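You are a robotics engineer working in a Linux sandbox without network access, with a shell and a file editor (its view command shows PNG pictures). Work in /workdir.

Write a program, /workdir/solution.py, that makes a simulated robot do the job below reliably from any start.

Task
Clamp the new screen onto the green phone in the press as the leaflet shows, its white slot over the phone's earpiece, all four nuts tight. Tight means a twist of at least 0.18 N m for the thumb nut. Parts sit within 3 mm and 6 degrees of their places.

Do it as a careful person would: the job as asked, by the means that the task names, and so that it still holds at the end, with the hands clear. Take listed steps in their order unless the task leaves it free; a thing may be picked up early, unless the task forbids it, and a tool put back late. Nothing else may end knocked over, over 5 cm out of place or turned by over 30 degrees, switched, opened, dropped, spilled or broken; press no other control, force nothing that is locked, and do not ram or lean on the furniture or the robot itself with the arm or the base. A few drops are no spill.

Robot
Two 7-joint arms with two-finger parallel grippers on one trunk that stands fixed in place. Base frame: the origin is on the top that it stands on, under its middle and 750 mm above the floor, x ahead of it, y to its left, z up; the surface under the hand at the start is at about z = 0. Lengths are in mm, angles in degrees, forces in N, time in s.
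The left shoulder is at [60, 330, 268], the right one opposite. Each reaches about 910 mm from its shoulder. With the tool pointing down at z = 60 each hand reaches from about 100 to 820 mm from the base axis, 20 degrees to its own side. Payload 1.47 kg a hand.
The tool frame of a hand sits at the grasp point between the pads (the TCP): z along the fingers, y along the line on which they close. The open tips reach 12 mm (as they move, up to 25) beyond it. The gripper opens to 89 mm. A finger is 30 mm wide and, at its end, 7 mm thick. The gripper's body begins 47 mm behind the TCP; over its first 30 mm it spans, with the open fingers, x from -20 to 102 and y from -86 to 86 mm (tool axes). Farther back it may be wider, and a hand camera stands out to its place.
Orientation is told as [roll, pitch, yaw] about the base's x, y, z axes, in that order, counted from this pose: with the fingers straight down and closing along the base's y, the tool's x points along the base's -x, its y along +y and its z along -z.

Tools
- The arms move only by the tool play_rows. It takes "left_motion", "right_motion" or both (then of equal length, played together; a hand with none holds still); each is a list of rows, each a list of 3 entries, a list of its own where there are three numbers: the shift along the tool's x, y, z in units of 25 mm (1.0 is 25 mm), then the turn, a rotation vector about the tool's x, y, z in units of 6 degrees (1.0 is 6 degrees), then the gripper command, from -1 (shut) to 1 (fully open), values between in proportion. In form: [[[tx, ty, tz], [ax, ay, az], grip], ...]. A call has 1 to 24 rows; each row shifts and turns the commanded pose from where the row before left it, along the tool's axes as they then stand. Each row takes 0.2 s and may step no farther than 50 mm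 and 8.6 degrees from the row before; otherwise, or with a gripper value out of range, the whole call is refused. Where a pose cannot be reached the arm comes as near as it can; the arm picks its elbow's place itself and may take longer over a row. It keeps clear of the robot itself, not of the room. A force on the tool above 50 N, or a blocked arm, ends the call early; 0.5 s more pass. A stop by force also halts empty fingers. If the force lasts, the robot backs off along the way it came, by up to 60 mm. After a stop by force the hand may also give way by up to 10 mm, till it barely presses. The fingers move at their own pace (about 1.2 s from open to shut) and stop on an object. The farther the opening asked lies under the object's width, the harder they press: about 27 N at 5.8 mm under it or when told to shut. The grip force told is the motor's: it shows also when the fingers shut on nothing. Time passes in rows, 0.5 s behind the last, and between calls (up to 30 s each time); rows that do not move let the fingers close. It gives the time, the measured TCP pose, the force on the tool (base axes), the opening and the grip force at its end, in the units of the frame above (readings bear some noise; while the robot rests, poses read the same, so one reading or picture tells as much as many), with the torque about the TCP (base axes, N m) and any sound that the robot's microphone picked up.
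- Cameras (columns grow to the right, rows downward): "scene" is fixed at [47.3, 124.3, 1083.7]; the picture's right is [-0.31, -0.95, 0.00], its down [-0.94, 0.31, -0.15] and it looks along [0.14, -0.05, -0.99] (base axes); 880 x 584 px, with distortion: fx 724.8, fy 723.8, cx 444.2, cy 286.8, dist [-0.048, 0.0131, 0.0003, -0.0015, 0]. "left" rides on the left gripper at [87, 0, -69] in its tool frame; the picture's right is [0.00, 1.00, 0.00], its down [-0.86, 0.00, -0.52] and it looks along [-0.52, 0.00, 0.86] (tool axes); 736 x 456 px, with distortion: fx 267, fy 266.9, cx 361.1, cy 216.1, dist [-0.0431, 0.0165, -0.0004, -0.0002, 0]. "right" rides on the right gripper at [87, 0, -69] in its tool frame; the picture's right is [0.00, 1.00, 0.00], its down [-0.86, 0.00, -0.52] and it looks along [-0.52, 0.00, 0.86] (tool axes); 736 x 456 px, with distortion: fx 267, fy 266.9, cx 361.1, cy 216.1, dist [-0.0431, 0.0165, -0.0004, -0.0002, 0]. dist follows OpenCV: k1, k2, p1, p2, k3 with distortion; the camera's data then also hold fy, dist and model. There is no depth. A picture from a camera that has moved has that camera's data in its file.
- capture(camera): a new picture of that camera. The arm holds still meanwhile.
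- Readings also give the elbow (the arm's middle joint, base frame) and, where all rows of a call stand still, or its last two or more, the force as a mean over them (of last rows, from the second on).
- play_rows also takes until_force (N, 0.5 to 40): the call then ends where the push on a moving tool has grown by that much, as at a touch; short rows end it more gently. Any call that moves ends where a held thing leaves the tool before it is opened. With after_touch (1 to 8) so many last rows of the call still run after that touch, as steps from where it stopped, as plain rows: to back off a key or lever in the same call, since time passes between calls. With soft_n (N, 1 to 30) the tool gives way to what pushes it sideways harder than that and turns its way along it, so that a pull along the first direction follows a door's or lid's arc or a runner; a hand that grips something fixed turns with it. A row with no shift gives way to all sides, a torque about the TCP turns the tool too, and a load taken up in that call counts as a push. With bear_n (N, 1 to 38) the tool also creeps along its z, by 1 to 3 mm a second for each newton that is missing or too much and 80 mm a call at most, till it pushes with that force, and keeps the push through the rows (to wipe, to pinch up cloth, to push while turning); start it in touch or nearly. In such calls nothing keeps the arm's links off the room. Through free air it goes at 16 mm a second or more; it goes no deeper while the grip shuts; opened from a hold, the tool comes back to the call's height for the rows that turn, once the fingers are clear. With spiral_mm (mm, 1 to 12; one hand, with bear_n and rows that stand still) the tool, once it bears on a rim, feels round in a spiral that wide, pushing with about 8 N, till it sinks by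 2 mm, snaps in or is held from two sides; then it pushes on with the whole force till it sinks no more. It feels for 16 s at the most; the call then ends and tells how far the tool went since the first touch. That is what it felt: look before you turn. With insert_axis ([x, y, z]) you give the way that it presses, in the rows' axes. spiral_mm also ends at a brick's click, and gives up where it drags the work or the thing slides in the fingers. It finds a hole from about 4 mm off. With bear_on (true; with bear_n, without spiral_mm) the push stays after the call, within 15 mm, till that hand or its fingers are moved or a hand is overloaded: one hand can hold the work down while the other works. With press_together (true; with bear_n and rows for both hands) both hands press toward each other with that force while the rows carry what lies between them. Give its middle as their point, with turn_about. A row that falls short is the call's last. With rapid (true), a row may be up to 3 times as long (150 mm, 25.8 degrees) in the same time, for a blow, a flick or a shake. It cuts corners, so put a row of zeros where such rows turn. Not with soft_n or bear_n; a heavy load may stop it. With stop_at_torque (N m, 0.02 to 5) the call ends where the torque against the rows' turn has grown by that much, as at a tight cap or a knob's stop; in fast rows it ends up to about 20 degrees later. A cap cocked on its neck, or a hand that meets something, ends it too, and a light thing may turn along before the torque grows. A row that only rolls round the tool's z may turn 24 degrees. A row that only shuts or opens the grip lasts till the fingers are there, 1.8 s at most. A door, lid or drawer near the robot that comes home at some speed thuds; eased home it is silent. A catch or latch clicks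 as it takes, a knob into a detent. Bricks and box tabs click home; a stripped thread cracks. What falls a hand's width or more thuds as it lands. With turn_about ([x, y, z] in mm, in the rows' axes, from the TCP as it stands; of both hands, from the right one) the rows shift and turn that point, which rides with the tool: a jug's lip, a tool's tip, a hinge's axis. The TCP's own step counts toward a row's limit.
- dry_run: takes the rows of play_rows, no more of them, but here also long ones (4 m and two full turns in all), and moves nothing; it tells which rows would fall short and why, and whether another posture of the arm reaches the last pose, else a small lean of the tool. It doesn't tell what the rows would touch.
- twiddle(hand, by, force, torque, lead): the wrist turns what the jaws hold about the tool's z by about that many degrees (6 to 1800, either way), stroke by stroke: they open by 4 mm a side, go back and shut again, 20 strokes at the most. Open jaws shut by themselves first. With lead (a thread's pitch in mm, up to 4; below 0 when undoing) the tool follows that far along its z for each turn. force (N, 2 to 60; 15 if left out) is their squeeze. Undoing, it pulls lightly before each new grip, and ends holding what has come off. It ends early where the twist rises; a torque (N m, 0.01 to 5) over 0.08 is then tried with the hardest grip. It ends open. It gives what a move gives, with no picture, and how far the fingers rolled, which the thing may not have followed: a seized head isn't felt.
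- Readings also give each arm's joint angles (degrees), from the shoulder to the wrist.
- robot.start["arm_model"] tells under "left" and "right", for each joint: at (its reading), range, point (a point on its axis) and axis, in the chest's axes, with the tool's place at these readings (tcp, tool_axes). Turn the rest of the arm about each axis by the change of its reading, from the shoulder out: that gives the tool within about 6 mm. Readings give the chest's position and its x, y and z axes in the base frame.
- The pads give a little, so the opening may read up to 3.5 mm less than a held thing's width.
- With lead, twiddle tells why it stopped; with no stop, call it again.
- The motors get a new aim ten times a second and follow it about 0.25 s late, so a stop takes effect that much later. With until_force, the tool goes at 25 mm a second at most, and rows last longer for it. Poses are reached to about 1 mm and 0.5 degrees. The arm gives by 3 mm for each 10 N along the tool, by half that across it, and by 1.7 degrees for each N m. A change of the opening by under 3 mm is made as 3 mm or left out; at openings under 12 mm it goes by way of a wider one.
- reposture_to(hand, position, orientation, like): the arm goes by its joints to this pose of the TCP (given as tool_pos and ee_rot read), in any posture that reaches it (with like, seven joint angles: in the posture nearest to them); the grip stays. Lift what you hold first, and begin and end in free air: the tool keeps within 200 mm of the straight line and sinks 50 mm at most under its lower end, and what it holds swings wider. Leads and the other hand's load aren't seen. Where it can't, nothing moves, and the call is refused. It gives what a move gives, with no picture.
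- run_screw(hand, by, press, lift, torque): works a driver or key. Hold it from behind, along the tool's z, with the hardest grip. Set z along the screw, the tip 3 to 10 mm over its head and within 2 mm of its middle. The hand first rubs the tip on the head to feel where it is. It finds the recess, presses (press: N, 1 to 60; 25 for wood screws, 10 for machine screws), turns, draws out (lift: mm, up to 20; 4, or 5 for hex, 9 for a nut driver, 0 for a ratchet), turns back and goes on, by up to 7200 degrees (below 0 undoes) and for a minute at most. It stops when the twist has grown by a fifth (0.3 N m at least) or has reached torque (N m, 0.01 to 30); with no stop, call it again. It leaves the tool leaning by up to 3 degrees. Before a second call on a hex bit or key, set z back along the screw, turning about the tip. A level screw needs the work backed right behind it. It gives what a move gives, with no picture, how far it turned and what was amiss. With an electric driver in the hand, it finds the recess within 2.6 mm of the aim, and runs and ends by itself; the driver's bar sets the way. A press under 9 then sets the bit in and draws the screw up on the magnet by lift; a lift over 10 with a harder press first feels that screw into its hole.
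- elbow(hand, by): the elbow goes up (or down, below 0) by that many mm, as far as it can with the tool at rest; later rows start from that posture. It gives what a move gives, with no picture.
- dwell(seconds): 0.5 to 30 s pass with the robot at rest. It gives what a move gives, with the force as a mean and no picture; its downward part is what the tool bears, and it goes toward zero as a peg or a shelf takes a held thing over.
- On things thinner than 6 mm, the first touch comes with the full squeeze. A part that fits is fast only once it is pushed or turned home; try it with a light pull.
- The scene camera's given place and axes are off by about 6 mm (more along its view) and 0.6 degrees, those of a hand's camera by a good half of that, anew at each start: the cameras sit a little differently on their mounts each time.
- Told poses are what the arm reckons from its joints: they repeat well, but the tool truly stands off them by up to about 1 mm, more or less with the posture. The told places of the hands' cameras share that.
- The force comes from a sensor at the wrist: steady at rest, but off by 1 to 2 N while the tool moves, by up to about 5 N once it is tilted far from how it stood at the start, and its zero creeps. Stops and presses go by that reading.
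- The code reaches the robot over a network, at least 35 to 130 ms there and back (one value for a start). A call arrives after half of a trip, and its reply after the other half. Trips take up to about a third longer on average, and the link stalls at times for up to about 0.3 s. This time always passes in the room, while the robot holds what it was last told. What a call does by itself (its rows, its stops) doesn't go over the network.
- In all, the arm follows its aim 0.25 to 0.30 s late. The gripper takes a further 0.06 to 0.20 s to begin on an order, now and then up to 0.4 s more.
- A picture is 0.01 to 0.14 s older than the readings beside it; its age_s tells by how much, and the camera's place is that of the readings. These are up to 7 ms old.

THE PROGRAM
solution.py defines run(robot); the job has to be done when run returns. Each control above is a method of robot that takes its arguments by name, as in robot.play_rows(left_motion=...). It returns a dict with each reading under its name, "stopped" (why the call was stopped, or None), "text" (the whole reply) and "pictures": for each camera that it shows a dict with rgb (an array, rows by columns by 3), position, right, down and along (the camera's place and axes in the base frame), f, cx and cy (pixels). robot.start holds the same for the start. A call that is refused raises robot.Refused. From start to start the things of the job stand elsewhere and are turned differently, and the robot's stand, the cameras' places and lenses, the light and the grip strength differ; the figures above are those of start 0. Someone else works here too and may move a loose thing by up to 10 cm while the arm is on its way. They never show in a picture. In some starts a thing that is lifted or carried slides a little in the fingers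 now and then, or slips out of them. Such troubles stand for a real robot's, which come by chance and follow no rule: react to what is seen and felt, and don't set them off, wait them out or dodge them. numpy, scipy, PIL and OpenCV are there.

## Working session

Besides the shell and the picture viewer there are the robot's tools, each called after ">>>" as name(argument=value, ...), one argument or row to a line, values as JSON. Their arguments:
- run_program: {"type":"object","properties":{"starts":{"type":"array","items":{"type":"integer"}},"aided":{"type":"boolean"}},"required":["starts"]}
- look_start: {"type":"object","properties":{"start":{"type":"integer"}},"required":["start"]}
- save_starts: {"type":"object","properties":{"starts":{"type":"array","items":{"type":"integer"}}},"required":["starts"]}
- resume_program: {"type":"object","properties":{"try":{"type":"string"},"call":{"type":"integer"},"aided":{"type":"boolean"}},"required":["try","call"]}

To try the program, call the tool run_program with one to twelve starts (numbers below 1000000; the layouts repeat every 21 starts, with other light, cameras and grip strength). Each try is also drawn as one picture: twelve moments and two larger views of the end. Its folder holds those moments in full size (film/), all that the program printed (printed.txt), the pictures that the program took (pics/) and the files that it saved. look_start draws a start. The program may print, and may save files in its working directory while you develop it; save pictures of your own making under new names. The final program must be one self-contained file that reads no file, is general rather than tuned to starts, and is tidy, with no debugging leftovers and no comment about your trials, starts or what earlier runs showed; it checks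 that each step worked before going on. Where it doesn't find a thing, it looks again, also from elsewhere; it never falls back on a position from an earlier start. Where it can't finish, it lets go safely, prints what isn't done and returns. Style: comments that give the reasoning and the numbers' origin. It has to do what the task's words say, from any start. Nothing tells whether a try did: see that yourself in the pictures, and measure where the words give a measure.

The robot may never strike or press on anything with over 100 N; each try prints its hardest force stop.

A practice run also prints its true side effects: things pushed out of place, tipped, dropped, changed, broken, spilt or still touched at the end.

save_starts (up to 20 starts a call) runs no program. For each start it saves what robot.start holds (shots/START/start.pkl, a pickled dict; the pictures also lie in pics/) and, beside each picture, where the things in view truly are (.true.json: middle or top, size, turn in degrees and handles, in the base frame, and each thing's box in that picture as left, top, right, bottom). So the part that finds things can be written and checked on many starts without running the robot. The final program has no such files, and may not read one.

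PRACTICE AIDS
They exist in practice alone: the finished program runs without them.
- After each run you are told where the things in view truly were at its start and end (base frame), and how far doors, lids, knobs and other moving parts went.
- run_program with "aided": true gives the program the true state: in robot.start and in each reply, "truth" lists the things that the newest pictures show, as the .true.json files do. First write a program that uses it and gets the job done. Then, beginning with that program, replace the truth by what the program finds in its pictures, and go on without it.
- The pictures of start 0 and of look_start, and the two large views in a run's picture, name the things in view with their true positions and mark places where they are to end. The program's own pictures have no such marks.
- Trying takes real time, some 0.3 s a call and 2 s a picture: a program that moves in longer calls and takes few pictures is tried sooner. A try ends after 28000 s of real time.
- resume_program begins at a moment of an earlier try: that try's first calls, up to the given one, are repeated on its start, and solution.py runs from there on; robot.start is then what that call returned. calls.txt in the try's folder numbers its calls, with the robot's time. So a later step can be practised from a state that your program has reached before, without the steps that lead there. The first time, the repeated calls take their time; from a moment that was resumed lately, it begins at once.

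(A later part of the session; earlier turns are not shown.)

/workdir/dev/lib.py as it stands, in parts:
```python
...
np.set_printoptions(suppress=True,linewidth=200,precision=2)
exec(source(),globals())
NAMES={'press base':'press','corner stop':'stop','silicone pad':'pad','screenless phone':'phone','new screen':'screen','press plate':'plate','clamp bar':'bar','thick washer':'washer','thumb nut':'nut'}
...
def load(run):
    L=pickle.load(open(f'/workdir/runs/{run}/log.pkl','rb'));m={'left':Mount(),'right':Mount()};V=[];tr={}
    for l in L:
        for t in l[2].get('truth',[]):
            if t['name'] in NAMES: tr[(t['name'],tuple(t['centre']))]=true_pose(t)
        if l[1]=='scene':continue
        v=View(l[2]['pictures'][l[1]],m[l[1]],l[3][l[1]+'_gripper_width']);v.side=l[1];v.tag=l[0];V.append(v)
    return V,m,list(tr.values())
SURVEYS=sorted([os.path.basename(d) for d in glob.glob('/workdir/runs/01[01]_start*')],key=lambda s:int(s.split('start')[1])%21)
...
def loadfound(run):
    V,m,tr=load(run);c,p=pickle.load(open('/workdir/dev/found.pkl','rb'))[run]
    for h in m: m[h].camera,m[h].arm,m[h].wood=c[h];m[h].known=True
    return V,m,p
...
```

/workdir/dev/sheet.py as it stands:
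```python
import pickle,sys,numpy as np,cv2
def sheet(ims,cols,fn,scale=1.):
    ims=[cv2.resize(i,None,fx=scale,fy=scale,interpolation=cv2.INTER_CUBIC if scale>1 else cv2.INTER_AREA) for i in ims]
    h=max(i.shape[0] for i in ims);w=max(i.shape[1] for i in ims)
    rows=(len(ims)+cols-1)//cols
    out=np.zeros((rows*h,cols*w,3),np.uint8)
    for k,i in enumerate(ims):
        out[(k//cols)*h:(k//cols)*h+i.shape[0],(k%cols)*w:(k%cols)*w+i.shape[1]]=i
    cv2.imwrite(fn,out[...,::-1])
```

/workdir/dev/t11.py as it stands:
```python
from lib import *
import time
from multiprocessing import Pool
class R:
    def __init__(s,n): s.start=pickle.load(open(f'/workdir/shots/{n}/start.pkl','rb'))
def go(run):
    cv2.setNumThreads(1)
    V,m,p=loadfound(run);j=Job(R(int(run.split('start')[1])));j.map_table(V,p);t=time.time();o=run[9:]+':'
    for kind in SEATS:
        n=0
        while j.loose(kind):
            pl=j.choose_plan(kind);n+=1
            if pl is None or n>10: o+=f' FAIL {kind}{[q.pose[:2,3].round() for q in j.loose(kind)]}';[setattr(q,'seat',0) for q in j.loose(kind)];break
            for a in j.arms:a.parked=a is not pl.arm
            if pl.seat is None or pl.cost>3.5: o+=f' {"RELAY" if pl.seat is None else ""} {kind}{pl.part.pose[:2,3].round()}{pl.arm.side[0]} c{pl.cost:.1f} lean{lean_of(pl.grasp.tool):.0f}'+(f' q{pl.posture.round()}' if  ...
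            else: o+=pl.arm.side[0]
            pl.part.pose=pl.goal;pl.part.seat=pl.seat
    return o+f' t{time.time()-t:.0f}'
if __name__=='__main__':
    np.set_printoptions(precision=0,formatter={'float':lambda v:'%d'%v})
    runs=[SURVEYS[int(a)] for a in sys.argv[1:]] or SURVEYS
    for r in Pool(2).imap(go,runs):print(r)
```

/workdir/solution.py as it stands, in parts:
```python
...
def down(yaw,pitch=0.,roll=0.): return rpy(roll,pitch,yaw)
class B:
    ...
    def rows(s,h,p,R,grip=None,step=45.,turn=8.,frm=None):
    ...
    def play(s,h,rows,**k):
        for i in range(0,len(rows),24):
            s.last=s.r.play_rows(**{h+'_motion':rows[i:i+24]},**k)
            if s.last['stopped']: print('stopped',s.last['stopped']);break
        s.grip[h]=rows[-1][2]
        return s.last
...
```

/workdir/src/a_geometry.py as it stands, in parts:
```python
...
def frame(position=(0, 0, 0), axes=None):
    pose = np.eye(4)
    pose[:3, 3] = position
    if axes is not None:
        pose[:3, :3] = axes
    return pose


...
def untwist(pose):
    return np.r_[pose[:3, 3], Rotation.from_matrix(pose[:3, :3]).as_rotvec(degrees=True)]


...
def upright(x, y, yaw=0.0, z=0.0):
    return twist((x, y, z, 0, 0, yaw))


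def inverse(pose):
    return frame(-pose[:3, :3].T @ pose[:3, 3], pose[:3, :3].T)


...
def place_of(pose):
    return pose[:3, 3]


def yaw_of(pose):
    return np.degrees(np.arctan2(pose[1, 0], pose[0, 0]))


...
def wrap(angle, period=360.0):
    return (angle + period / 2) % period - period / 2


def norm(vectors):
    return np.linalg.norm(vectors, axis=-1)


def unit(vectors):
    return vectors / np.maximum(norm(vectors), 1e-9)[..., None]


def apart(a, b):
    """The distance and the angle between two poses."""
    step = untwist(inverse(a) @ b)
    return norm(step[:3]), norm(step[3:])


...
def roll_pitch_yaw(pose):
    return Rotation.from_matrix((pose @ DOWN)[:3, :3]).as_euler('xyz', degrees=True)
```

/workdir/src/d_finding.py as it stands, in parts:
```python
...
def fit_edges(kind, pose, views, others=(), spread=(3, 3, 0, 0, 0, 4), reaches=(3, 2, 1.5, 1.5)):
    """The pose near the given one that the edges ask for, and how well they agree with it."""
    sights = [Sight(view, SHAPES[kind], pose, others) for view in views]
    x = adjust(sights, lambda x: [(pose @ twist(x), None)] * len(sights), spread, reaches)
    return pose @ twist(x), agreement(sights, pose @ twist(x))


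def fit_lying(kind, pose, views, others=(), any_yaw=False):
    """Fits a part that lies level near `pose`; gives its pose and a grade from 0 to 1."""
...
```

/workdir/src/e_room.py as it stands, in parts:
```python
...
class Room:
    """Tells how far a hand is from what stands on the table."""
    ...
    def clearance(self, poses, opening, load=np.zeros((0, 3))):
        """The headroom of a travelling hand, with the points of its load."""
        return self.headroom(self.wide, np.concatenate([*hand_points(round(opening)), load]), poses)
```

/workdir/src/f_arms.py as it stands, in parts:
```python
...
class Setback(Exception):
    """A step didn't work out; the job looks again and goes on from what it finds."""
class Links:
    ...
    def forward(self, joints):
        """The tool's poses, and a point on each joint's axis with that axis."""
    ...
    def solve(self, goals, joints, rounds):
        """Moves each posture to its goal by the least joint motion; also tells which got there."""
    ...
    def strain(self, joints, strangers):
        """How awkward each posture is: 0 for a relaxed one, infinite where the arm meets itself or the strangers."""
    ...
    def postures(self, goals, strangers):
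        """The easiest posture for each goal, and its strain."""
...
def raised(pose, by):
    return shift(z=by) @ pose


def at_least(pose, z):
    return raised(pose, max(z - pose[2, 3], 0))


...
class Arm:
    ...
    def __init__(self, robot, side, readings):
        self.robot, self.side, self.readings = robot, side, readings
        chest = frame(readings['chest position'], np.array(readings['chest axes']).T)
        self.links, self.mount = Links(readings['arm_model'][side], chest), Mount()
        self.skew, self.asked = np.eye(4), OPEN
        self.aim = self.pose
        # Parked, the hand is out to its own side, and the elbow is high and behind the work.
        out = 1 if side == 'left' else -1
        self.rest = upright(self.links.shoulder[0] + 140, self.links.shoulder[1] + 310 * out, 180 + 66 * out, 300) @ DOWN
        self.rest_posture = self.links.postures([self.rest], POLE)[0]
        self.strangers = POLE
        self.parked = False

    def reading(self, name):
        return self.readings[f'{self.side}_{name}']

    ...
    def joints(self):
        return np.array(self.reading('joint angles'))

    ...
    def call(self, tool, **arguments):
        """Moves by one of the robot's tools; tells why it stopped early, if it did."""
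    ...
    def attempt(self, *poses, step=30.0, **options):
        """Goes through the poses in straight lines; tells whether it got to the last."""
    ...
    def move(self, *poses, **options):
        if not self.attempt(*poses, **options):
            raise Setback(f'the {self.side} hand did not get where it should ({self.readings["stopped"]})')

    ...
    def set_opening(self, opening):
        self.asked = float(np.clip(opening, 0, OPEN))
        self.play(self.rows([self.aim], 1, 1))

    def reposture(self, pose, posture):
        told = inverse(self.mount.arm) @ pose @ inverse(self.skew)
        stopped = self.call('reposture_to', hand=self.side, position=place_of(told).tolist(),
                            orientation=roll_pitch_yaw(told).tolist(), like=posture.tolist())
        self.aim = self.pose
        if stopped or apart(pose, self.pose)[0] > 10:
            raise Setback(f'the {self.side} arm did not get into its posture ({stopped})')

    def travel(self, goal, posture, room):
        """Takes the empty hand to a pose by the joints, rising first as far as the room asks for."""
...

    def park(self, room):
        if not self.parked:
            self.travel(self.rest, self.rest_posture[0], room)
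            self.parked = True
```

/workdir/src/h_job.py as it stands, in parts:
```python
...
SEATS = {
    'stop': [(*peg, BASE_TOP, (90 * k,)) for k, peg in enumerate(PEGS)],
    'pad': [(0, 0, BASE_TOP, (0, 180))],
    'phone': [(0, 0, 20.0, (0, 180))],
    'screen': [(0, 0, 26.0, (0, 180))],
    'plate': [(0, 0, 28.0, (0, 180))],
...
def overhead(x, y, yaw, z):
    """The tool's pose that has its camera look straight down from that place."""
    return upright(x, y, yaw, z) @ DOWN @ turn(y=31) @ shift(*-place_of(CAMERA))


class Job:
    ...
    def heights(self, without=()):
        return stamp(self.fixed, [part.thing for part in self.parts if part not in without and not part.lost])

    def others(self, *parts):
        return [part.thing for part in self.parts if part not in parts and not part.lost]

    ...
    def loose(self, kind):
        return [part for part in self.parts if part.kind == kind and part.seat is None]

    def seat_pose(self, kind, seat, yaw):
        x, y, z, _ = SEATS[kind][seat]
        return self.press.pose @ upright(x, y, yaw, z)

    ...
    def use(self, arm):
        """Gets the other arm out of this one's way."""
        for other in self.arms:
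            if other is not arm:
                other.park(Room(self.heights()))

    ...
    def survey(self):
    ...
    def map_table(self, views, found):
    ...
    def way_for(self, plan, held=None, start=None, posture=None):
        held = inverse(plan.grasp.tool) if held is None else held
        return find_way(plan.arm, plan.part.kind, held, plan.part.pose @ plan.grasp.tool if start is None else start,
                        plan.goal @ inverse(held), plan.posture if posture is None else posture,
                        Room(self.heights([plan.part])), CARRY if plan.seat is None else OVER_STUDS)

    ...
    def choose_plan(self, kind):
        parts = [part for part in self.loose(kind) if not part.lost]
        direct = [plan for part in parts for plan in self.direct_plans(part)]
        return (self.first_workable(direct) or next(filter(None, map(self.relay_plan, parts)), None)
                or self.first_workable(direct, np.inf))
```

```bash
cd /workdir; cat > src/i_errand.py <<'E'


# --------------------------------------------------------------------------------------
# One part's trip.
# --------------------------------------------------------------------------------------

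# From this high over a grasp the camera sees all of a part between the fingers.
HOVER = 75.0
# The height at which a part that comes down first meets the press: the pegs, the stops or the studs.
ENTRY = {'stop': PEG_TOP, 'bar': STUD_TOP, 'washer': STUD_TOP, 'nut': STUD_TOP}
STOP_TOP = BASE_TOP + HEIGHT['stop']


class Errand:
    """Fetches a part by a plan and sets it down. `held` is the part's pose in the tool frame."""

    def __init__(self, job, plan):
        self.job, self.plan, self.arm, self.part = job, plan, plan.arm, plan.part
        self.kind, self.held = plan.part.kind, inverse(plan.grasp.tool)

    @property
    def in_hand(self):
        """The pads give, so a part reads up to 3.5 mm narrow; empty fingers go on to 8 mm under it."""
        return -4.5 < self.arm.opening - WIDTH[self.kind] < 2.5 and self.arm.asked < WIDTH[self.kind]

    def tool_for(self, pose, lift=0.0):
        return raised(pose, lift) @ inverse(self.held)

    def fetch(self):
        job, arm, part = self.job, self.arm, self.part
        job.use(arm)
        arm.set_opening(self.plan.opening)
        arm.travel(self.tool_for(part.pose, HOVER), self.plan.posture, Room(job.heights()))
        job.follow(part, arm.look())
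        arm.move(self.tool_for(part.pose, 24))
        job.follow(part, arm.look())
        arm.move(self.tool_for(part.pose), step=8, until_force=6)
        arm.set_opening(WIDTH[self.kind] - 8)
        if not self.in_hand:
            raise Setback(f'the fingers did not get hold of the {self.kind}')
        # Closing has pushed the part to the middle, so its place in the hand is measured now.
        view = arm.look()
        pose = view.tool @ self.held
        part.pose = upright(*pose[:2, 3], yaw_of(pose), part.pose[2, 3])
        job.follow(part, view)
        self.held = inverse(view.tool) @ part.pose

    def look(self):
        """Measures the part in the fingers, and the press under it."""
        job, part = self.job, self.part
        if not self.in_hand:
            raise Setback(f'the {self.kind} slipped out of the fingers')
        view = self.arm.look()
        pose, agree = fit_edges(self.kind, view.tool @ self.held, [view], (), (1, 1, 1, 2, 2, 1))
        note('held', untwist(inverse(view.tool) @ pose @ inverse(self.held)), agree)
        part.pose = view.tool @ self.held
        if self.plan.seat is not None:
            job.follow_press(view)

    @property
    def goal(self):
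        plan = self.plan
        if plan.seat is None:
            return plan.goal
        yaw = min(SEATS[self.kind][plan.seat][3], key=lambda yaw: abs(wrap(yaw_of(self.job.press.pose) + yaw - yaw_of(plan.goal))))
        return self.job.seat_pose(self.kind, plan.seat, yaw)

    def carry(self):
        way = self.job.way_for(self.plan, self.held, self.arm.aim, self.arm.joints)
        if way is None:
            raise Setback(f'there is no way to carry the {self.kind}')
        self.arm.move(*way)
        self.look()

    def height_left(self):
        return (self.arm.pose @ self.held)[2, 3] - self.goal[2, 3]

    def set_down(self):
        arm, kind = self.arm, self.kind
        if self.plan.seat is not None:
            arm.move(self.tool_for(self.goal, ENTRY.get(kind, STOP_TOP) + 5 - self.goal[2, 3]), step=15)
            self.look()
            note('miss', untwist(inverse(self.goal) @ self.part.pose))
            arm.move(self.tool_for(self.goal, ENTRY.get(kind, STOP_TOP) + 1.5 - self.goal[2, 3]))
            note('miss', untwist(inverse(self.goal) @ arm.pose @ self.held))
        # Tips that reach past a thin part stop short of what it is laid on, and it falls the rest.
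        gap = max(0.7 - TIPS[kind], 0)
        arm.attempt(self.tool_for(self.goal, gap if gap else -1.5), step=3, until_force=5)
        note('down', untwist(inverse(self.goal) @ arm.pose @ self.held), arm.reading('wrist_force'), arm.readings['stopped'])
        left = 10.5 if kind == 'nut' and self.plan.seat is not None else gap + 1.5
        if self.height_left() > left:
            arm.play(arm.rows([arm.aim] * 2, 1, 1), bear_n=8, spiral_mm=3)
            arm.aim = arm.pose
            note('spiral', untwist(inverse(self.goal) @ arm.pose @ self.held), arm.reading('mean force'), arm.readings['stopped'])
        if self.height_left() > left:
            raise Setback(f'the {kind} does not go down into its place')
        if kind == 'nut' and self.plan.seat is not None:
            for _ in range(5):
                stopped = arm.call('twiddle', hand=arm.side, by=1080, lead=1.25, torque=0.25)
                note('twiddle', arm.readings['fingers rolled'], self.height_left(), stopped)
                if stopped:
                    break
            arm.aim, arm.asked = arm.pose, arm.opening
        else:
            arm.set_opening(WIDTH[kind] + 10)
        self.part.pose, self.part.seat = self.goal, self.plan.seat
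        arm.move(at_least(arm.aim, 110))
        view = arm.look()
        pose, agree = fit_edges(kind, self.part.pose, [view], self.job.others(self.part), (1, 1, 1, 1, 1, 2))
        note('placed', untwist(inverse(self.goal) @ pose), agree)


def run(robot):
    job = Job(robot)
    job.survey()
    for kind in SEATS:
        while job.loose(kind):
            plan = job.choose_plan(kind)
            note('PLAN', kind, plan.arm.side, place_of(plan.part.pose), plan.seat, plan.cost, plan.posture)
            errand = Errand(job, plan)
            errand.fetch()
            errand.carry()
            errand.set_down()
    for arm in job.arms:
        arm.park(Room(job.heights()))
E
cat >> src/h_job.py <<'E'

    # ----- Following what is in view -----

    def follow(self, part, view):
        pose, grade = fit_lying(part.kind, part.pose, [view], self.others(part))
        note('follow', untwist(inverse(part.pose) @ pose), grade)
        if grade < 0.15 or apart(pose, part.pose)[0] > 6:
            raise Setback(f'the {part.kind} is not where it was')
        part.pose = pose

    def follow_press(self, view):
        before = self.press.pose
        pose, agree = fit_edges('press', upright(*before[:2, 3], yaw_of(before)), [view], self.others(self.press),
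                                (2, 2, 0.7, 0, 0, 1.5))
        note('press', untwist(inverse(before) @ pose), pose[2, 3], agree)
        for part in self.parts:
            if part is self.press or part.seat is not None:
                part.pose = pose @ inverse(before) @ part.pose
E
cat > dev/tail.py <<'E'


# ---- development only: logging ----
import pickle as _pickle, time as _time, traceback as _tb
_LOG = []
def _fmt(v):
    if isinstance(v, (np.ndarray, list, tuple)):
        return '[' + ' '.join(_fmt(x) for x in v) + ']'
    if isinstance(v, (float, np.floating)):
        return ('%.2f' if abs(v) < 1 else '%.1f' if abs(v) < 20 else '%.0f') % v
    return str(v)[:110]
_NOTES = []
def note(*a):
    _NOTES.append('%d ' % len(_LOG) + ' '.join(_fmt(v) for v in a))
def _strip(r):
    r = dict(r)
    if r.get('pictures'):
        r['pictures'] = {c: {k: v for k, v in p.items() if k != 'rgb'} for c, p in r['pictures'].items()}
    return r
class _Rec:
    def __init__(s, robot):
        s._r, s.start, s.Refused = robot, robot.start, robot.Refused
    def __getattr__(s, name):
        def f(**k):
            try:
                r = getattr(s._r, name)(**k)
            except s.Refused as e:
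                _LOG.append((name, k, str(e))); note('REFUSED', name, e); raise
            _LOG.append((name, k, _strip(r)))
            if r.get('sound') or 'sound' in r['text']: note('SOUND', r.get('sound'))
            if r.get('stopped') and 'changed by as much' not in r['stopped']: note('STOP', name, r['stopped'][15:] if r['stopped'].startswith('stopped in row') else r['stopped'])
            return r
        return f
_run = run
def run(robot):
    t = _time.process_time()
    try:
        _run(_Rec(robot))
    except Exception:
        _NOTES.append(_tb.format_exc()); print('CRASH', _tb.format_exc()[-150:])
    finally:
        if not getattr(robot, 'replay', False):
            _pickle.dump((_strip(robot.start), _LOG), open('rec.pkl', 'wb'))
            open('notes.txt', 'w').write('\n'.join(_NOTES) + '\ncpu %.0f\n' % (_time.process_time() - t))
E
cat > dev/build.sh <<'E'
#!/bin/bash
# build.sh dev  -> with logging; build.sh -> final (note() lines removed)
cd /workdir
if [ "$1" = dev ]; then cat src/*.py dev/tail.py > solution.py
else cat src/*.py | grep -v '^ *note(' > solution.py; fi
python3 -m py_compile solution.py && wc -l solution.py
E
chmod +x dev/build.sh; dev/build.sh dev; sed -i 's/^exec(source(),globals())/def note(*a): pass\nexec(source(),globals())/' dev/lib.py
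```

```text
1604 solution.py
```

>>> run_program(
  starts=[0],
  aided=true,
)

```text
start 0: the program ran to its end; ended at 57 s after 27 calls; force stops 0; side effects: none; picture: runs/013_start0/film.png
truly, at the start (base frame, mm): press base middle [397.0, 226.0, 32.0], turned -5.0 degrees; corner stop middle [88.0, 110.0, 10.0], turned 123.0 degrees; corner stop middle [187.0, 290.0, 10.0], turned -121.0 degrees; corner stop middle [317.0, 479.0, 10.0], turned -166.0 degrees; corner stop middle [203.0, 222.0, 10.0], turned -112.0 degrees; silicone pad middle [440.0, 57.0, 3.0], turned -71.0 degrees; screenless phone middle [202.0, 449.0, 4.0], turned -115.0 degrees; new screen middle [354.0, 380.0, 13.0], turned -90.0 degrees; press plate middle [504.0, 427.0, 5.0], turned 178.0 degrees; clamp bar middle [287.0, 52.0, 6.0], turned 159.0 degrees; clamp bar middle [160.0, -99.0, 6.0], turned 131.0 degrees; thick washer middle [242.0, -97.0, 12.0], turned -90.0 degrees; thick washer middle [292.0, -97.0, 12.0], turned -90.0 degrees; thick washer middle [342.0, -97.0, 12.0], turned -90.0 degrees; thick washer middle [392.0, -97.0, 12.0], turned -90.0 degrees; thumb nut middle [451.0, -81.0, 8.0], turned 16.0 degrees
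truly, at the end (base frame, mm): press base middle [397.0, 226.0, 32.0], turned -5.0 degrees; corner stop middle [88.0, 110.0, 10.0], turned 123.0 degrees; corner stop middle [187.0, 290.0, 10.0], turned -121.0 degrees; corner stop middle [317.0, 479.0, 10.0], turned -166.0 degrees; corner stop middle [203.0, 222.0, 10.0], turned -112.0 degrees; silicone pad middle [440.0, 57.0, 3.0], turned -71.0 degrees; screenless phone middle [202.0, 449.0, 4.0], turned -115.0 degrees; new screen middle [354.0, 380.0, 13.0], turned -90.0 degrees; press plate middle [504.0, 427.0, 5.0], turned 178.0 degrees; clamp bar middle [287.0, 52.0, 6.0], turned 159.0 degrees; clamp bar middle [160.0, -99.0, 6.0], turned 131.0 degrees; thick washer middle [242.0, -97.0, 12.0], turned -90.0 degrees; thick washer middle [292.0, -97.0, 12.0], turned -90.0 degrees; thick washer middle [342.0, -97.0, 12.0], turned -90.0 degrees; thick washer middle [392.0, -97.0, 12.0], turned -90.0 degrees; thumb nut middle [451.0, -81.0, 8.0], turned 16.0 degrees
CRASH se Setback(f'the robot refused {tool}: {refusal}') from None
<run_path>.Setback: the robot refused reposture_to: it found no way there; nothing moved
```

```bash
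cd /workdir; cat runs/013_start0/notes.txt | cut -c1-200; cat > dev/calls.py <<'E'
import pickle,sys,glob,numpy as np
run=glob.glob(f'/workdir/runs/{sys.argv[1]}*')[0]
S,L=pickle.load(open(run+'/rec.pkl','rb'));a,b=int(sys.argv[2]),int(sys.argv[3])
r1=lambda v:np.round(v,1).tolist()
for i,(n,k,r) in list(enumerate(L,1))[a-1:b]:
    h=k.get('hand') or k.get('camera') or ('left' if 'left_motion' in k else 'right')
    arg={x:(len(v) if 'motion' in x else r1(v) if isinstance(v,list) else v) for x,v in k.items() if x!='hand'}
    if isinstance(r,str) or 'time_s' not in r: print(i,n,arg,r if isinstance(r,str) else '');continue
    print(i,n,h[0],arg,'t',r['time_s'],r[h+'_tool_pos'],r[h+'_ee_rot'],'w',r[h+'_gripper_width'],r[h+'_finger_force'],'F',r[h+'_wrist_force'],*(['q',np.round(r[h+'_joint angles']).astype(int).tolist()] if len(sys.argv)>4 else []),(r['stopped'] or '')[:70])
E
python3 dev/calls.py 013 1 30 q
```

```text
cat: runs/013_start0/notes.txt: No such file or directory
Traceback (most recent call last):
  File "/workdir/dev/calls.py", line 3, in <module>
    S,L=pickle.load(open(run+'/rec.pkl','rb'));a,b=int(sys.argv[2]),int(sys.argv[3])
                    ~~~~^^^^^^^^^^^^^^^^^^^^^
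FileNotFoundError: [Errno 2] No such file or directory: '/workdir/runs/013_start0/rec.pkl'
```

```bash
cd /workdir; ls runs/013_start0 runs/013_start0/pics; cat runs/013_start0/printed.txt | tail; cat runs/013_start0/calls.txt | tr '\n' ';'; ls runs/012_start0; find / -name rec.pkl 2>/dev/null
```

```text
runs/013_start0:
calls.txt
film
film.png
pics
printed.txt
solution.py

runs/013_start0/pics:
000_left.json
000_left.png
000_right.json
000_right.png
000_scene.json
000_scene.png
005_right.json
005_right.png
007_right.json
007_right.png
010_right.json
010_right.png
012_right.json
012_right.png
016_left.json
016_left.png
019_left.json
019_left.png
021_left.json
021_left.png
023_left.json
023_left.png
026_left.json
026_left.png
CRASH se Setback(f'the robot refused {tool}: {refusal}') from None
<run_path>.Setback: the robot refused reposture_to: it found no way there; nothing moved

1 1.0 s play_rows;2 4.6 s reposture_to;3 7.0 s reposture_to;4 7.1 s capture;5 9.3 s reposture_to;6 9.3 s capture;7 13.3 s reposture_to;8 13.4 s capture;9 18.3 s reposture_to;10 18.3 s capture;11 22.3 s reposture_to;12 25.4 s reposture_to;13 25.5 s capture;14 27.6 s reposture_to;15 27.7 s capture;16 29.6 s reposture_to;17 29.7 s capture;18 32.4 s reposture_to;19 32.5 s capture;20 35.7 s reposture_to;21 35.8 s capture;22 48.9 s play_rows;23 52.8 s reposture_to;24 53.8 s play_rows;25 55.5 s play_rows;26 56.6 s play_rows;calls.txt
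film
film.png
log.pkl
pics
printed.txt
solution.py
```

```bash
cd /workdir; sed -i "s/if not getattr(robot, 'replay', False):/if type(robot).__name__ != 'Replay':/" dev/tail.py; dev/build.sh dev; cd dev; python3 - <<'E'
from lib import *
from t11 import R
V,m,p=loadfound(SURVEYS[0]);j=Job(R(21));j.map_table(V,p)
a=j.arms[1]
print(a.links.range.T, a.rest_posture)
for arm in j.arms: print(arm.links.postures([overhead(*s,420) for s in SURVEY[arm.side]],arm.strangers))
pl=j.choose_plan('stop');print(pl.arm.side,pl.part.pose[:2,3],pl.posture,pl.cost)
E
```

```text
1604 solution.py
[[-175. -116. -175.   -3. -175.  -95. -175.]
 [ 175.  118.  175.  181.  175.  178.  175.]] [[-65.69 -27.13   0.   130.87   0.01  76.26   0.31]]
(array([[  51.21,  -34.95,  -15.48,  141.51,   19.17,   54.6 ,  -61.79],
       [ -17.24,  -22.92,   -8.34,  127.59,   24.7 ,   89.03, -118.05],
       [  36.69,  -67.94,   14.95,  157.32,   -8.24,   67.57,   46.84],
       [  21.65,    6.37,   -3.76,   94.71,    9.99,  108.46, -161.53]]), array([0.04, 0.05, 0.03, 0.43]))
(array([[  51.2 ,  -34.99,  -15.48,  141.53,   19.17,   54.63,  -61.78],
       [ -17.27,  -22.9 ,   -8.34,  127.57,   24.71,   89.05, -118.07],
       [ -44.11,  -51.61,  -17.39,  149.9 ,   13.58,   63.51,  -61.49],
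       [  28.02,  -69.03,   11.75,  158.94,   -6.83,   63.87,   36.42],
       [ -22.78,    7.02,    3.88,   93.95,  -10.57,  108.41,  160.48]]), array([0.04, 0.05, 0.03, 0.04, 0.36]))
right [207.98 210.81] [ 75.46  33.61  -0.01 105.33   0.01  41.06   7.87] 0.7262572509800079
```

>>> run_program(
  starts=[0],
  aided=true,
)

```text
start 0: the program ran to its end; ended at 56 s after 27 calls; force stops 0; side effects: none; picture: runs/014_start0/film.png
truly, at the start (base frame, mm): press base middle [397.0, 226.0, 32.0], turned -5.0 degrees; corner stop middle [88.0, 110.0, 10.0], turned 123.0 degrees; corner stop middle [187.0, 290.0, 10.0], turned -121.0 degrees; corner stop middle [317.0, 479.0, 10.0], turned -166.0 degrees; corner stop middle [203.0, 222.0, 10.0], turned -112.0 degrees; silicone pad middle [440.0, 57.0, 3.0], turned -71.0 degrees; screenless phone middle [202.0, 449.0, 4.0], turned -115.0 degrees; new screen middle [354.0, 380.0, 13.0], turned -90.0 degrees; press plate middle [504.0, 427.0, 5.0], turned 178.0 degrees; clamp bar middle [287.0, 52.0, 6.0], turned 159.0 degrees; clamp bar middle [160.0, -99.0, 6.0], turned 131.0 degrees; thick washer middle [242.0, -97.0, 12.0], turned -90.0 degrees; thick washer middle [292.0, -97.0, 12.0], turned -90.0 degrees; thick washer middle [342.0, -97.0, 12.0], turned -90.0 degrees; thick washer middle [392.0, -97.0, 12.0], turned -90.0 degrees; thumb nut middle [451.0, -81.0, 8.0], turned 16.0 degrees
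truly, at the end (base frame, mm): press base middle [397.0, 226.0, 32.0], turned -5.0 degrees; corner stop middle [88.0, 110.0, 10.0], turned 123.0 degrees; corner stop middle [187.0, 290.0, 10.0], turned -121.0 degrees; corner stop middle [317.0, 479.0, 10.0], turned -166.0 degrees; corner stop middle [203.0, 222.0, 10.0], turned -112.0 degrees; silicone pad middle [440.0, 57.0, 3.0], turned -71.0 degrees; screenless phone middle [202.0, 449.0, 4.0], turned -115.0 degrees; new screen middle [354.0, 380.0, 13.0], turned -90.0 degrees; press plate middle [504.0, 427.0, 5.0], turned 178.0 degrees; clamp bar middle [287.0, 52.0, 6.0], turned 159.0 degrees; clamp bar middle [160.0, -99.0, 6.0], turned 131.0 degrees; thick washer middle [242.0, -97.0, 12.0], turned -90.0 degrees; thick washer middle [292.0, -97.0, 12.0], turned -90.0 degrees; thick washer middle [342.0, -97.0, 12.0], turned -90.0 degrees; thick washer middle [392.0, -97.0, 12.0], turned -90.0 degrees; thumb nut middle [451.0, -81.0, 8.0], turned 16.0 degrees
CRASH se Setback(f'the robot refused {tool}: {refusal}') from None
<run_path>.Setback: the robot refused reposture_to: it found no way there; nothing moved
```

```bash
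cd /workdir; python3 dev/calls.py 014 1 30 q | grep -v capture | cut -c1-330; grep -n -i "reposture" start0/* 2>/dev/null | head -3
```

```text
1 play_rows r {'right_motion': 2} t 1.0 [460.2, -45.4, 300.2] [0.0, 0.0, 0.0] w 88.8 0.1 F [0.3, 0.2, 0.1] q [21, 2, 14, 102, -1, 75, -144] 
2 reposture_to l {'position': [200.1, 639.9, 300.0], 'orientation': [0.0, -0.0, -114.0], 'like': [-65.7, -27.2, -0.0, 130.8, -0.0, 76.3, 0.3]} t 4.6 [199.7, 639.4, 299.2] [0.1, -0.2, -113.7] w 88.8 0.1 F [-0.4, -0.3, 0.0] q [-67, -27, 1, 131, 1, 76, 0] 
3 reposture_to r {'position': [330.0, -58.5, 315.2], 'orientation': [0.0, 31.0, -90.0], 'like': [51.2, -35.0, -15.5, 141.5, 19.2, 54.7, -61.7]} t 7.0 [329.6, -58.5, 314.7] [-0.2, 31.0, -90.2] w 88.8 0.0 F [2.1, 0.1, -0.8] q [50, -35, -15, 142, 20, 55, -62] 
5 reposture_to r {'position': [379.3, -368.1, 315.7], 'orientation': [0.0, 31.0, -90.0], 'like': [-17.2, -23.0, -8.3, 127.6, 24.7, 89.1, -118.0]} t 9.2 [379.6, -368.3, 316.0] [-0.1, 31.0, -89.9] w 88.8 0.0 F [1.6, 0.1, -0.9] q [-17, -23, -8, 127, 25, 89, -118] 
7 reposture_to r {'position': [261.8, -169.6, 315.6], 'orientation': [0.0, 31.0, 179.9], 'like': [36.7, -68.0, 15.0, 157.3, -8.2, 67.7, 46.8]} t 13.3 [261.4, -169.4, 315.4] [0.0, 31.2, 179.8] w 88.8 0.2 F [0.6, 0.4, -0.7] q [36, -68, 16, 157, -7, 67, 46] 
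9 reposture_to r {'position': [409.0, -170.5, 316.0], 'orientation': [0.0, 31.1, 0.1], 'like': [21.7, 6.3, -3.8, 94.7, 10.0, 108.5, -161.5]} t 18.2 [408.8, -170.5, 316.0] [0.1, 31.0, 0.1] w 88.8 0.2 F [0.7, 0.1, 0.3] q [22, 6, -4, 95, 10, 109, -162] 
11 reposture_to r {'position': [199.8, -640.7, 300.6], 'orientation': [-0.0, -0.1, 114.1], 'like': [-65.7, -27.2, 0.0, 130.8, 0.0, 76.3, 0.3]} t 22.3 [199.3, -640.9, 300.1] [-0.1, 0.0, 114.2] w 88.8 0.1 F [0.1, 0.2, 0.1] q [-67, -27, 0, 131, 0, 76, 0] 
12 reposture_to l {'position': [330.0, 58.5, 315.2], 'orientation': [0.0, 31.0, 90.0], 'like': [51.2, -35.0, -15.5, 141.5, 19.1, 54.7, -61.8]} t 25.4 [329.5, 57.9, 315.1] [0.1, 31.0, 90.0] w 88.8 0.0 F [-0.1, 0.4, -0.3] q [50, -35, -15, 141, 20, 55, -62] 
14 reposture_to l {'position': [380.3, 368.5, 314.9], 'orientation': [-0.1, 31.0, 90.0], 'like': [-17.3, -22.9, -8.4, 127.5, 24.7, 89.1, -118.1]} t 27.6 [379.8, 369.5, 314.6] [0.0, 31.1, 90.1] w 88.8 0.0 F [-0.2, 0.5, -0.3] q [-18, -23, -8, 128, 25, 89, -118] 
16 reposture_to l {'position': [261.0, 560.2, 314.3], 'orientation': [0.1, 31.1, -179.9], 'like': [-44.1, -51.6, -17.4, 149.9, 13.6, 63.6, -61.5]} t 29.6 [260.5, 560.5, 313.9] [0.4, 31.3, -179.5] w 88.8 0.0 F [0.1, -0.4, -0.3] q [-43, -52, -19, 150, 12, 63, -60] 
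18 reposture_to l {'position': [291.7, 200.1, 314.7], 'orientation': [0.0, 31.1, -179.9], 'like': [28.0, -69.1, 11.7, 158.9, -6.8, 63.9, 36.4]} t 32.4 [291.4, 199.8, 314.5] [0.0, 31.1, 179.9] w 88.8 0.1 F [0.0, -0.4, -0.3] q [27, -69, 12, 159, -6, 64, 36] 
20 reposture_to l {'position': [408.5, 500.0, 314.9], 'orientation': [0.0, 31.1, 0.0], 'like': [-22.8, 7.0, 3.9, 93.9, -10.6, 108.5, 160.5]} t 35.6 [408.5, 500.5, 314.8] [0.0, 31.1, -0.1] w 88.8 0.2 F [0.2, 0.5, -0.1] q [-18, 7, -2, 94, -10, 108, 160] 
22 play_rows l {'left_motion': 1} t 48.5 [408.2, 500.0, 349.9] [-0.1, 31.1, -0.1] w 88.8 0.1 F [0.1, 0.4, -0.4] q [-17, 8, -2, 88, -10, 114, 159] 
23 reposture_to l {'position': [199.9, 640.1, 350.3], 'orientation': [0.0, -0.0, -114.0], 'like': [-65.7, -26.6, -0.0, 122.3, -0.0, 84.4, 0.3]} t 52.4 [200.0, 639.7, 350.6] [0.3, -0.1, -113.8] w 88.8 0.1 F [-0.4, 0.0, -0.1] q [-66, -26, 0, 122, 0, 84, 0] 
24 play_rows l {'left_motion': 2} t 53.4 [199.4, 640.8, 300.1] [-0.2, -0.2, -114.3] w 88.8 0.1 F [-0.1, 0.0, -0.2] q [-65, -27, -1, 131, 0, 76, 0] 
25 play_rows r {'right_motion': 1} t 55.2 [199.6, -640.6, 300.2] [-0.1, 0.0, 114.0] w 44.0 0.0 F [0.2, 0.4, 0.0] q [-66, -27, 1, 131, 0, 76, 0] 
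26 play_rows r {'right_motion': 2} t 56.3 [199.5, -640.3, 351.2] [-0.1, 0.0, 114.0] w 44.0 0.1 F [0.1, 0.4, 0.1] q [-66, -27, 0, 122, 0, 84, 0] 
27 reposture_to {'position': [201.2, 216.4, 350.6], 'orientation': [-0.0, -0.1, -112.4], 'like': [75.6, 18.6, -0.0, 73.1, 0.0, 88.3, 8.1]} it found no way there; nothing moved
```

```bash
cd /workdir; python3 - <<'E'
import re
s=open('src/f_arms.py').read()
a=s.index("    def reposture(self");b=s.index("    def park(self")
new='''    def swing(self, posture, pose=None):
        """Goes to a posture by the joints. The robot strays at most 200 mm from the straight line
        and 50 mm under it, so a swing that comes near those bounds is made in halves."""
        way = self.links.forward(np.linspace(self.joints, posture, 21))[0]
        places = way[:, :3, 3]
        if (norm(places - np.linspace(places[0], places[-1], 21)).max() > 130
                or places[:, 2].min() < places[[0, -1], 2].min() - 30):
            self.swing((self.joints + posture) / 2)
            return self.swing(posture, pose)
        pose = way[-1] if pose is None else pose
        told = inverse(self.mount.arm) @ pose @ inverse(self.skew)
        stopped = self.call('reposture_to', hand=self.side, position=place_of(told).tolist(),
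                            orientation=roll_pitch_yaw(told).tolist(), like=posture.tolist())
        self.aim = self.pose
        if stopped or apart(pose, self.pose)[0] > 10:
            raise Setback(f'the {self.side} arm did not get into its posture ({stopped})')

    def drawn_in(self, pose):
        """The pose moved to where the arm turns freely: 340 mm from the shoulder, over all that stands."""
        out = (place_of(pose) - self.links.shoulder) * (1, 1, 0)
        return at_least(frame(340 * unit(out) - out) @ pose, TALL + 45)

    def travel(self, goal, posture, room):
        """Takes the empty hand to a pose: directly and as low as the room allows, or else drawn in."""
        for drawn_in, level in itertools.product((False, True), (110, 170, 240, TALL + 45)):
            start, end = at_least(self.aim, level), at_least(goal, level)
            stations = [start, self.drawn_in(start), self.drawn_in(end), end] if drawn_in else [start, end]
            seeds = np.repeat([self.joints, posture], len(stations) // 2, 0)
            postures, reached = self.links.solve(np.array(stations), seeds, 20)
            way = np.concatenate([np.linspace(a, b, 30) for a, b in zip(postures, postures[1:])])
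            # Between its ends the swing may differ from this guess, and is given more room.
            spare = 30 * np.minimum(np.sin(np.linspace(0, np.pi, len(way))) * 3, 1)
            if (reached.all() and np.isfinite(self.links.strain(way[5:], self.strangers)).all()
                    and (room.clearance(self.links.forward(way)[0], self.opening) >= spare).all()):
                break
        else:
            raise Setback(f'there is no free way for the {self.side} hand')
        if apart(self.aim, start)[0] > 2:
            self.move(start, step=45)
        for posture, pose in zip(postures[1:], stations[1:]):
            self.swing(posture, pose)
        if apart(end, goal)[0] > 2:
            self.move(goal, step=45)

'''
open('src/f_arms.py','w').write(s[:a]+new+s[b:])
E
dev/build.sh dev
```

```text
1622 solution.py
```

>>> run_program(
  starts=[0],
  aided=true,
)

```text
start 0: the program ran to its end; ended at 37 s after 22 calls; force stops 0; side effects: none; picture: runs/015_start0/film.png
truly, at the start (base frame, mm): press base middle [397.0, 226.0, 32.0], turned -5.0 degrees; corner stop middle [88.0, 110.0, 10.0], turned 123.0 degrees; corner stop middle [187.0, 290.0, 10.0], turned -121.0 degrees; corner stop middle [317.0, 479.0, 10.0], turned -166.0 degrees; corner stop middle [203.0, 222.0, 10.0], turned -112.0 degrees; silicone pad middle [440.0, 57.0, 3.0], turned -71.0 degrees; screenless phone middle [202.0, 449.0, 4.0], turned -115.0 degrees; new screen middle [354.0, 380.0, 13.0], turned -90.0 degrees; press plate middle [504.0, 427.0, 5.0], turned 178.0 degrees; clamp bar middle [287.0, 52.0, 6.0], turned 159.0 degrees; clamp bar middle [160.0, -99.0, 6.0], turned 131.0 degrees; thick washer middle [242.0, -97.0, 12.0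], turned -90.0 degrees; thick washer middle [292.0, -97.0, 12.0], turned -90.0 degrees; thick washer middle [342.0, -97.0, 12.0], turned -90.0 degrees; thick washer middle [392.0, -97.0, 12.0], turned -90.0 degrees; thumb nut middle [451.0, -81.0, 8.0], turned 16.0 degrees
truly, at the end (base frame, mm): press base middle [397.0, 226.0, 32.0], turned -5.0 degrees; corner stop middle [88.0, 110.0, 10.0], turned 123.0 degrees; corner stop middle [187.0, 290.0, 10.0], turned -121.0 degrees; corner stop middle [317.0, 479.0, 10.0], turned -166.0 degrees; corner stop middle [203.0, 222.0, 10.0], turned -112.0 degrees; silicone pad middle [440.0, 57.0, 3.0], turned -71.0 degrees; screenless phone middle [202.0, 449.0, 4.0], turned -115.0 degrees; new screen middle [354.0, 380.0, 13.0], turned -90.0 degrees; press plate middle [504.0, 427.0, 5.0], turned 178.0 degrees; clamp bar middle [287.0, 52.0, 6.0], turned 159.0 degrees; clamp bar middle [160.0, -99.0, 6.0], turned 131.0 degrees; thick washer middle [242.0, -97.0, 12.0], turned -90.0 degrees; thick washer middle [292.0, -97.0, 12.0], turned -90.0 degrees; thick washer middle [342.0, -97.0, 12.0], turned -90.0 degrees; thick washer middle [392.0, -97.0, 12.0], turned -90.0 degrees; thumb nut middle [451.0, -81.0, 8.0], turned 16.0 degrees
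CRASH , line 1121, in travel
    raise Setback(f'there is no free way for the {self.side} hand')
<run_path>.Setback: there is no free way for the left hand
```

```bash
cd /workdir; cat > dev/replay.py <<'E'
from lib import *
import lib
class End(BaseException): pass
class Replay:
    """Gives back a recorded run's replies; raises End at call `upto`."""
    class Refused(Exception): pass
    def __init__(s,run,upto=10**9):
        s.dir=glob.glob(f'/workdir/runs/{run}*')[0] if '_' not in run else '/workdir/runs/'+run
        s.start,s.log=pickle.load(open(s.dir+'/rec.pkl','rb'));s.i=0;s.upto=upto;s.truth=None
        for c,p in s.start['pictures'].items(): p['rgb']=s.pic(0,c)
    def pic(s,n,c): return np.ascontiguousarray(cv2.imread(f'{s.dir}/pics/{n:03d}_{c}.png')[...,::-1])
    def reply(s,i):
        n,k,r=s.log[i-1]
        if n=='capture': r=dict(r,pictures={c:dict(p,rgb=s.pic(i+1,c)) for c,p in r['pictures'].items()})
        return r
    def __getattr__(s,name):
        def f(**k):
            if s.i>=min(len(s.log),s.upto): raise End
            n,k0,r=s.log[s.i]
            if n!=name: print('DIVERGED at',s.i+1,n,name);raise End
            s.i+=1
            if isinstance(r,str): raise s.Refused(r)
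            s.truth=r.get('truth',s.truth)
            return s.reply(s.i)
        return f
def locals_at_end(f):
    """runs f; on any exception gives {function name: locals}"""
    import traceback
    try: f()
    except BaseException as e:
        tb=e.__traceback__;out={}
        while tb: out[tb.tb_frame.f_code.co_name]=tb.tb_frame.f_locals;tb=tb.tb_next
        print('ended by',type(e).__name__,e);return out
E
cd dev; python3 - <<'E'
from replay import *
L=locals_at_end(lambda:run(Replay('015')))
t=L['travel'];a=t['self'];room=t['room']
print(t['postures'],t['reached'],[place_of(s) for s in t['stations']])
print(room.clearance(a.links.forward(t['way'])[0],a.opening)-t['spare'],a.links.strain(t['way'],a.strangers))
E
```

```text
ended by TypeError 'NoneType' object is not subscriptable[ WARN:0@0.386] global loadsave.cpp:275 findDecoder imread_('/workdir/runs/015_start0/pics/009_right.png'): can't open/read file: check file path/integrity
Traceback (most recent call last):
  File "<stdin>", line 3, in <module>
KeyError: 'travel'
```

```bash
cd /workdir; ls runs/015_start0/pics/*.png | xargs -n1 basename | tr '\n' ' '; grep capture runs/015_start0/calls.txt | tr '\n' ';'
```

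```text
000_left.png 000_right.png 000_scene.png 005_right.png 007_right.png 010_right.png 012_right.png 017_left.png 020_left.png 022_left.png 024_left.png 027_left.png 4 7.1 s capture;6 9.3 s capture;8 13.4 s capture;10 18.3 s capture;14 26.4 s capture;16 28.6 s capture;18 30.6 s capture;20 33.4 s capture;22 36.7 s capture;
```

```bash
cd /workdir/dev; python3 - <<'E'
s=open('replay.py').read()
s=s.replace("""    def pic(s,n,c): return np.ascontiguousarray(cv2.imread(f'{s.dir}/pics/{n:03d}_{c}.png')[...,::-1])
""","""    def pic(s,n,c):
        if n:
            fs=sorted((f for f in os.listdir(s.dir+'/pics') if f.endswith('.png') and not f.startswith('000')),key=lambda f:int(f.split('_')[0]))
            f=fs[sum(l[0]=='capture' for l in s.log[:n])-1];assert c in f
        else: f=f'000_{c}.png'
        return np.ascontiguousarray(cv2.imread(f'{s.dir}/pics/{f}')[...,::-1])
""").replace("s.pic(i+1,c)","s.pic(i,c)")
open('replay.py','w').write(s)
E
python3 - <<'E'
from replay import *
L=locals_at_end(lambda:run(Replay('015')))
t=L['travel'];a=t['self'];room=t['room']
print(t['postures'],t['reached'],[place_of(s) for s in t['stations']])
print(room.clearance(a.links.forward(t['way'])[0],a.opening)-t['spare'],a.links.strain(t['way'],a.strangers))
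E
```

```text
ended by Setback there is no free way for the left hand
[[-17.59   7.03  -1.69  93.87 -10.2  108.47 159.95]
 [-17.16  -2.33  -1.31 104.9   -9.94 106.97 161.11]
 [-65.7  -27.2   -0.01 129.23  -0.    77.97   0.3 ]
 [-65.7  -27.17  -0.01 129.2   -0.    77.96   0.3 ]] [ True  True  True  True] [array([408.4 , 499.9 , 315.31]), array([365.65, 479.04, 315.31]), array([200.04, 639.77, 310.  ]), array([200.1, 639.9, 310. ])]
[296.95 292.83 289.19 286.13 281.08 277.45 274.41 269.39 263.81 260.83 258.99 256.44 256.47 256.49 253.91 253.91 253.9  253.89 253.86 253.82 253.78 253.72 253.66 253.58 253.5  253.41 253.31 253.19
 253.07 252.94 252.94 254.77 256.52 258.19  56.64  46.12  43.63  34.52  22.32   9.45  -7.63 -10.21 -10.58 -11.13 -11.12 -10.49  -9.7   -9.2   -8.53  -7.7   -6.75  -5.7   -4.58  -3.43  -2.28  -1.15
  -0.06   0.94   1.85   2.63   2.63   2.63   2.63   2.63   2.63   2.63   2.63   2.63   2.63   2.63   2.63   2.63   2.63   2.63   2.63   2.63   2.63   2.63   2.63   2.63   4.52   7.55  10.62  13.71
  16.83  19.97  23.12  26.28  29.46  32.63] [0.32 0.33 0.33 0.33 0.33 0.34 0.34 0.34 0.34 0.35 0.35 0.35 0.36 0.36 0.36 0.36 0.37 0.37 0.37 0.37 0.38 0.38 0.38 0.39 0.39 0.39 0.39 0.4  0.4  0.4  0.4  0.11 0.01 0.01 0.01 0.   0.   0.   0.
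 0.   0.   0.   0.   0.   0.   0.   0.   0.   0.   0.   0.   0.   0.   0.   0.   0.   0.   0.   0.   0.   0.   0.   0.   0.   0.   0.   0.   0.   0.   0.   0.   0.   0.   0.   0.   0.   0.   0.
 0.   0.   0.   0.   0.   0.   0.   0.   0.   0.   0.   0.  ]
```

```bash
cd /workdir; sed -i 's/TALL + 45/TALL + 75/g; s/180 + 66 \* out, 300) @ DOWN/180 + 66 * out, TALL + 75) @ DOWN/' src/f_arms.py; dev/build.sh dev
```

```text
1622 solution.py
```

>>> run_program(
  starts=[0],
  aided=true,
)

```text
start 0: the program ran to its end; ended at 55 s after 26 calls; force stops 0; side effects: none; picture: runs/016_start0/film.png
truly, at the start (base frame, mm): press base middle [397.0, 226.0, 32.0], turned -5.0 degrees; corner stop middle [88.0, 110.0, 10.0], turned 123.0 degrees; corner stop middle [187.0, 290.0, 10.0], turned -121.0 degrees; corner stop middle [317.0, 479.0, 10.0], turned -166.0 degrees; corner stop middle [203.0, 222.0, 10.0], turned -112.0 degrees; silicone pad middle [440.0, 57.0, 3.0], turned -71.0 degrees; screenless phone middle [202.0, 449.0, 4.0], turned -115.0 degrees; new screen middle [354.0, 380.0, 13.0], turned -90.0 degrees; press plate middle [504.0, 427.0, 5.0], turned 178.0 degrees; clamp bar middle [287.0, 52.0, 6.0], turned 159.0 degrees; clamp bar middle [160.0, -99.0, 6.0], turned 131.0 degrees; thick washer middle [242.0, -97.0, 12.0], turned -90.0 degrees; thick washer middle [292.0, -97.0, 12.0], turned -90.0 degrees; thick washer middle [342.0, -97.0, 12.0], turned -90.0 degrees; thick washer middle [392.0, -97.0, 12.0], turned -90.0 degrees; thumb nut middle [451.0, -81.0, 8.0], turned 16.0 degrees
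truly, at the end (base frame, mm): press base middle [397.0, 226.0, 32.0], turned -5.0 degrees; corner stop middle [88.0, 110.0, 10.0], turned 123.0 degrees; corner stop middle [187.0, 290.0, 10.0], turned -121.0 degrees; corner stop middle [317.0, 479.0, 10.0], turned -166.0 degrees; corner stop middle [203.0, 222.0, 10.0], turned -112.0 degrees; silicone pad middle [440.0, 57.0, 3.0], turned -71.0 degrees; screenless phone middle [202.0, 449.0, 4.0], turned -115.0 degrees; new screen middle [354.0, 380.0, 13.0], turned -90.0 degrees; press plate middle [504.0, 427.0, 5.0], turned 178.0 degrees; clamp bar middle [287.0, 52.0, 6.0], turned 159.0 degrees; clamp bar middle [160.0, -99.0, 6.0], turned 131.0 degrees; thick washer middle [242.0, -97.0, 12.0], turned -90.0 degrees; thick washer middle [292.0, -97.0, 12.0], turned -90.0 degrees; thick washer middle [342.0, -97.0, 12.0], turned -90.0 degrees; thick washer middle [392.0, -97.0, 12.0], turned -90.0 degrees; thumb nut middle [451.0, -81.0, 8.0], turned 16.0 degrees
CRASH se Setback(f'the robot refused {tool}: {refusal}') from None
<run_path>.Setback: the robot refused reposture_to: it found no way there; nothing moved
```

```bash
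cd /workdir; cat runs/016_start0/notes.txt | cut -c1-200
```

```text
22 PLAN stop right [207 210 0.00] 0 1.2 [76 33 -0.01 106 0.01 41 8.0]
26 REFUSED reposture_to it found no way there; nothing moved
Traceback (most recent call last):
  File "solution.py", line 1616, in run
    _run(_Rec(robot))
    ~~~~^^^^^^^^^^^^^
  File "solution.py", line 1574, in run
    errand.fetch()
    ~~~~~~~~~~~~^^
  File "solution.py", line 1486, in fetch
    arm.travel(self.tool_for(part.pose, HOVER), self.plan.posture, Room(job.heights()))
    ~~~~~~~~~~^^^^^^^^^^^^^^^^^^^^^^^^^^^^^^^^^^^^^^^^^^^^^^^^^^^^^^^^^^^^^^^^^^^^^^^^^
  File "solution.py", line 1125, in travel
    self.swing(posture, pose)
    ~~~~~~~~~~^^^^^^^^^^^^^^^
  File "solution.py", line 1093, in swing
    return self.swing(posture, pose)
           ~~~~~~~~~~^^^^^^^^^^^^^^^
  File "solution.py", line 1096, in swing
    stopped = self.call('reposture_to', hand=self.side, position=place_of(told).tolist(),
  File "solution.py", line 1030, in call
    raise Setback(f'the robot refused {tool}: {refusal}') from None
<run_path>.Setback: the robot refused reposture_to: it found no way there; nothing moved

cpu 10
```

```bash
cd /workdir; python3 dev/calls.py 016 20 30 q | grep -v capture | cut -c1-330
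```

```text
21 reposture_to l {'position': [408.5, 499.7, 314.8], 'orientation': [0.0, 31.0, -0.0], 'like': [-22.8, 7.0, 3.9, 93.9, -10.6, 108.5, 160.5]} t 36.4 [408.2, 500.2, 314.9] [-0.1, 31.1, 0.1] w 88.8 0.1 F [0.4, 0.1, 0.0] q [-18, 7, -2, 94, -10, 108, 160] 
23 reposture_to l {'position': [199.8, 640.0, 339.9], 'orientation': [-0.0, 0.0, -113.9], 'like': [-65.7, -26.8, -0.0, 124.1, -0.0, 82.8, 0.3]} t 50.2 [199.6, 639.7, 339.3] [0.1, 0.0, -113.8] w 88.8 0.0 F [0.0, 0.0, -0.3] q [-66, -27, 0, 124, 0, 83, 0] 
24 play_rows r {'right_motion': 1} t 52.0 [199.8, -641.4, 340.7] [0.1, 0.0, 114.0] w 44.0 0.0 F [0.2, 0.4, 0.0] q [-65, -27, 0, 124, 0, 83, 0] 
25 reposture_to r {'position': [514.9, -292.7, 362.9], 'orientation': [0.1, -0.0, -179.2], 'like': [5.1, -4.2, -0.2, 99.5, -0.1, 84.7, 4.2]} t 55.0 [514.8, -293.4, 362.9] [0.3, 0.0, -179.4] w 44.0 0.0 F [0.3, 0.7, -0.4] q [1, -4, 4, 99, 0, 85, 4] 
26 reposture_to {'position': [201.8, 216.7, 340.5], 'orientation': [-0.0, -0.0, -112.4], 'like': [75.6, 18.2, -0.0, 75.2, 0.0, 86.5, 8.0]} it found no way there; nothing moved
```

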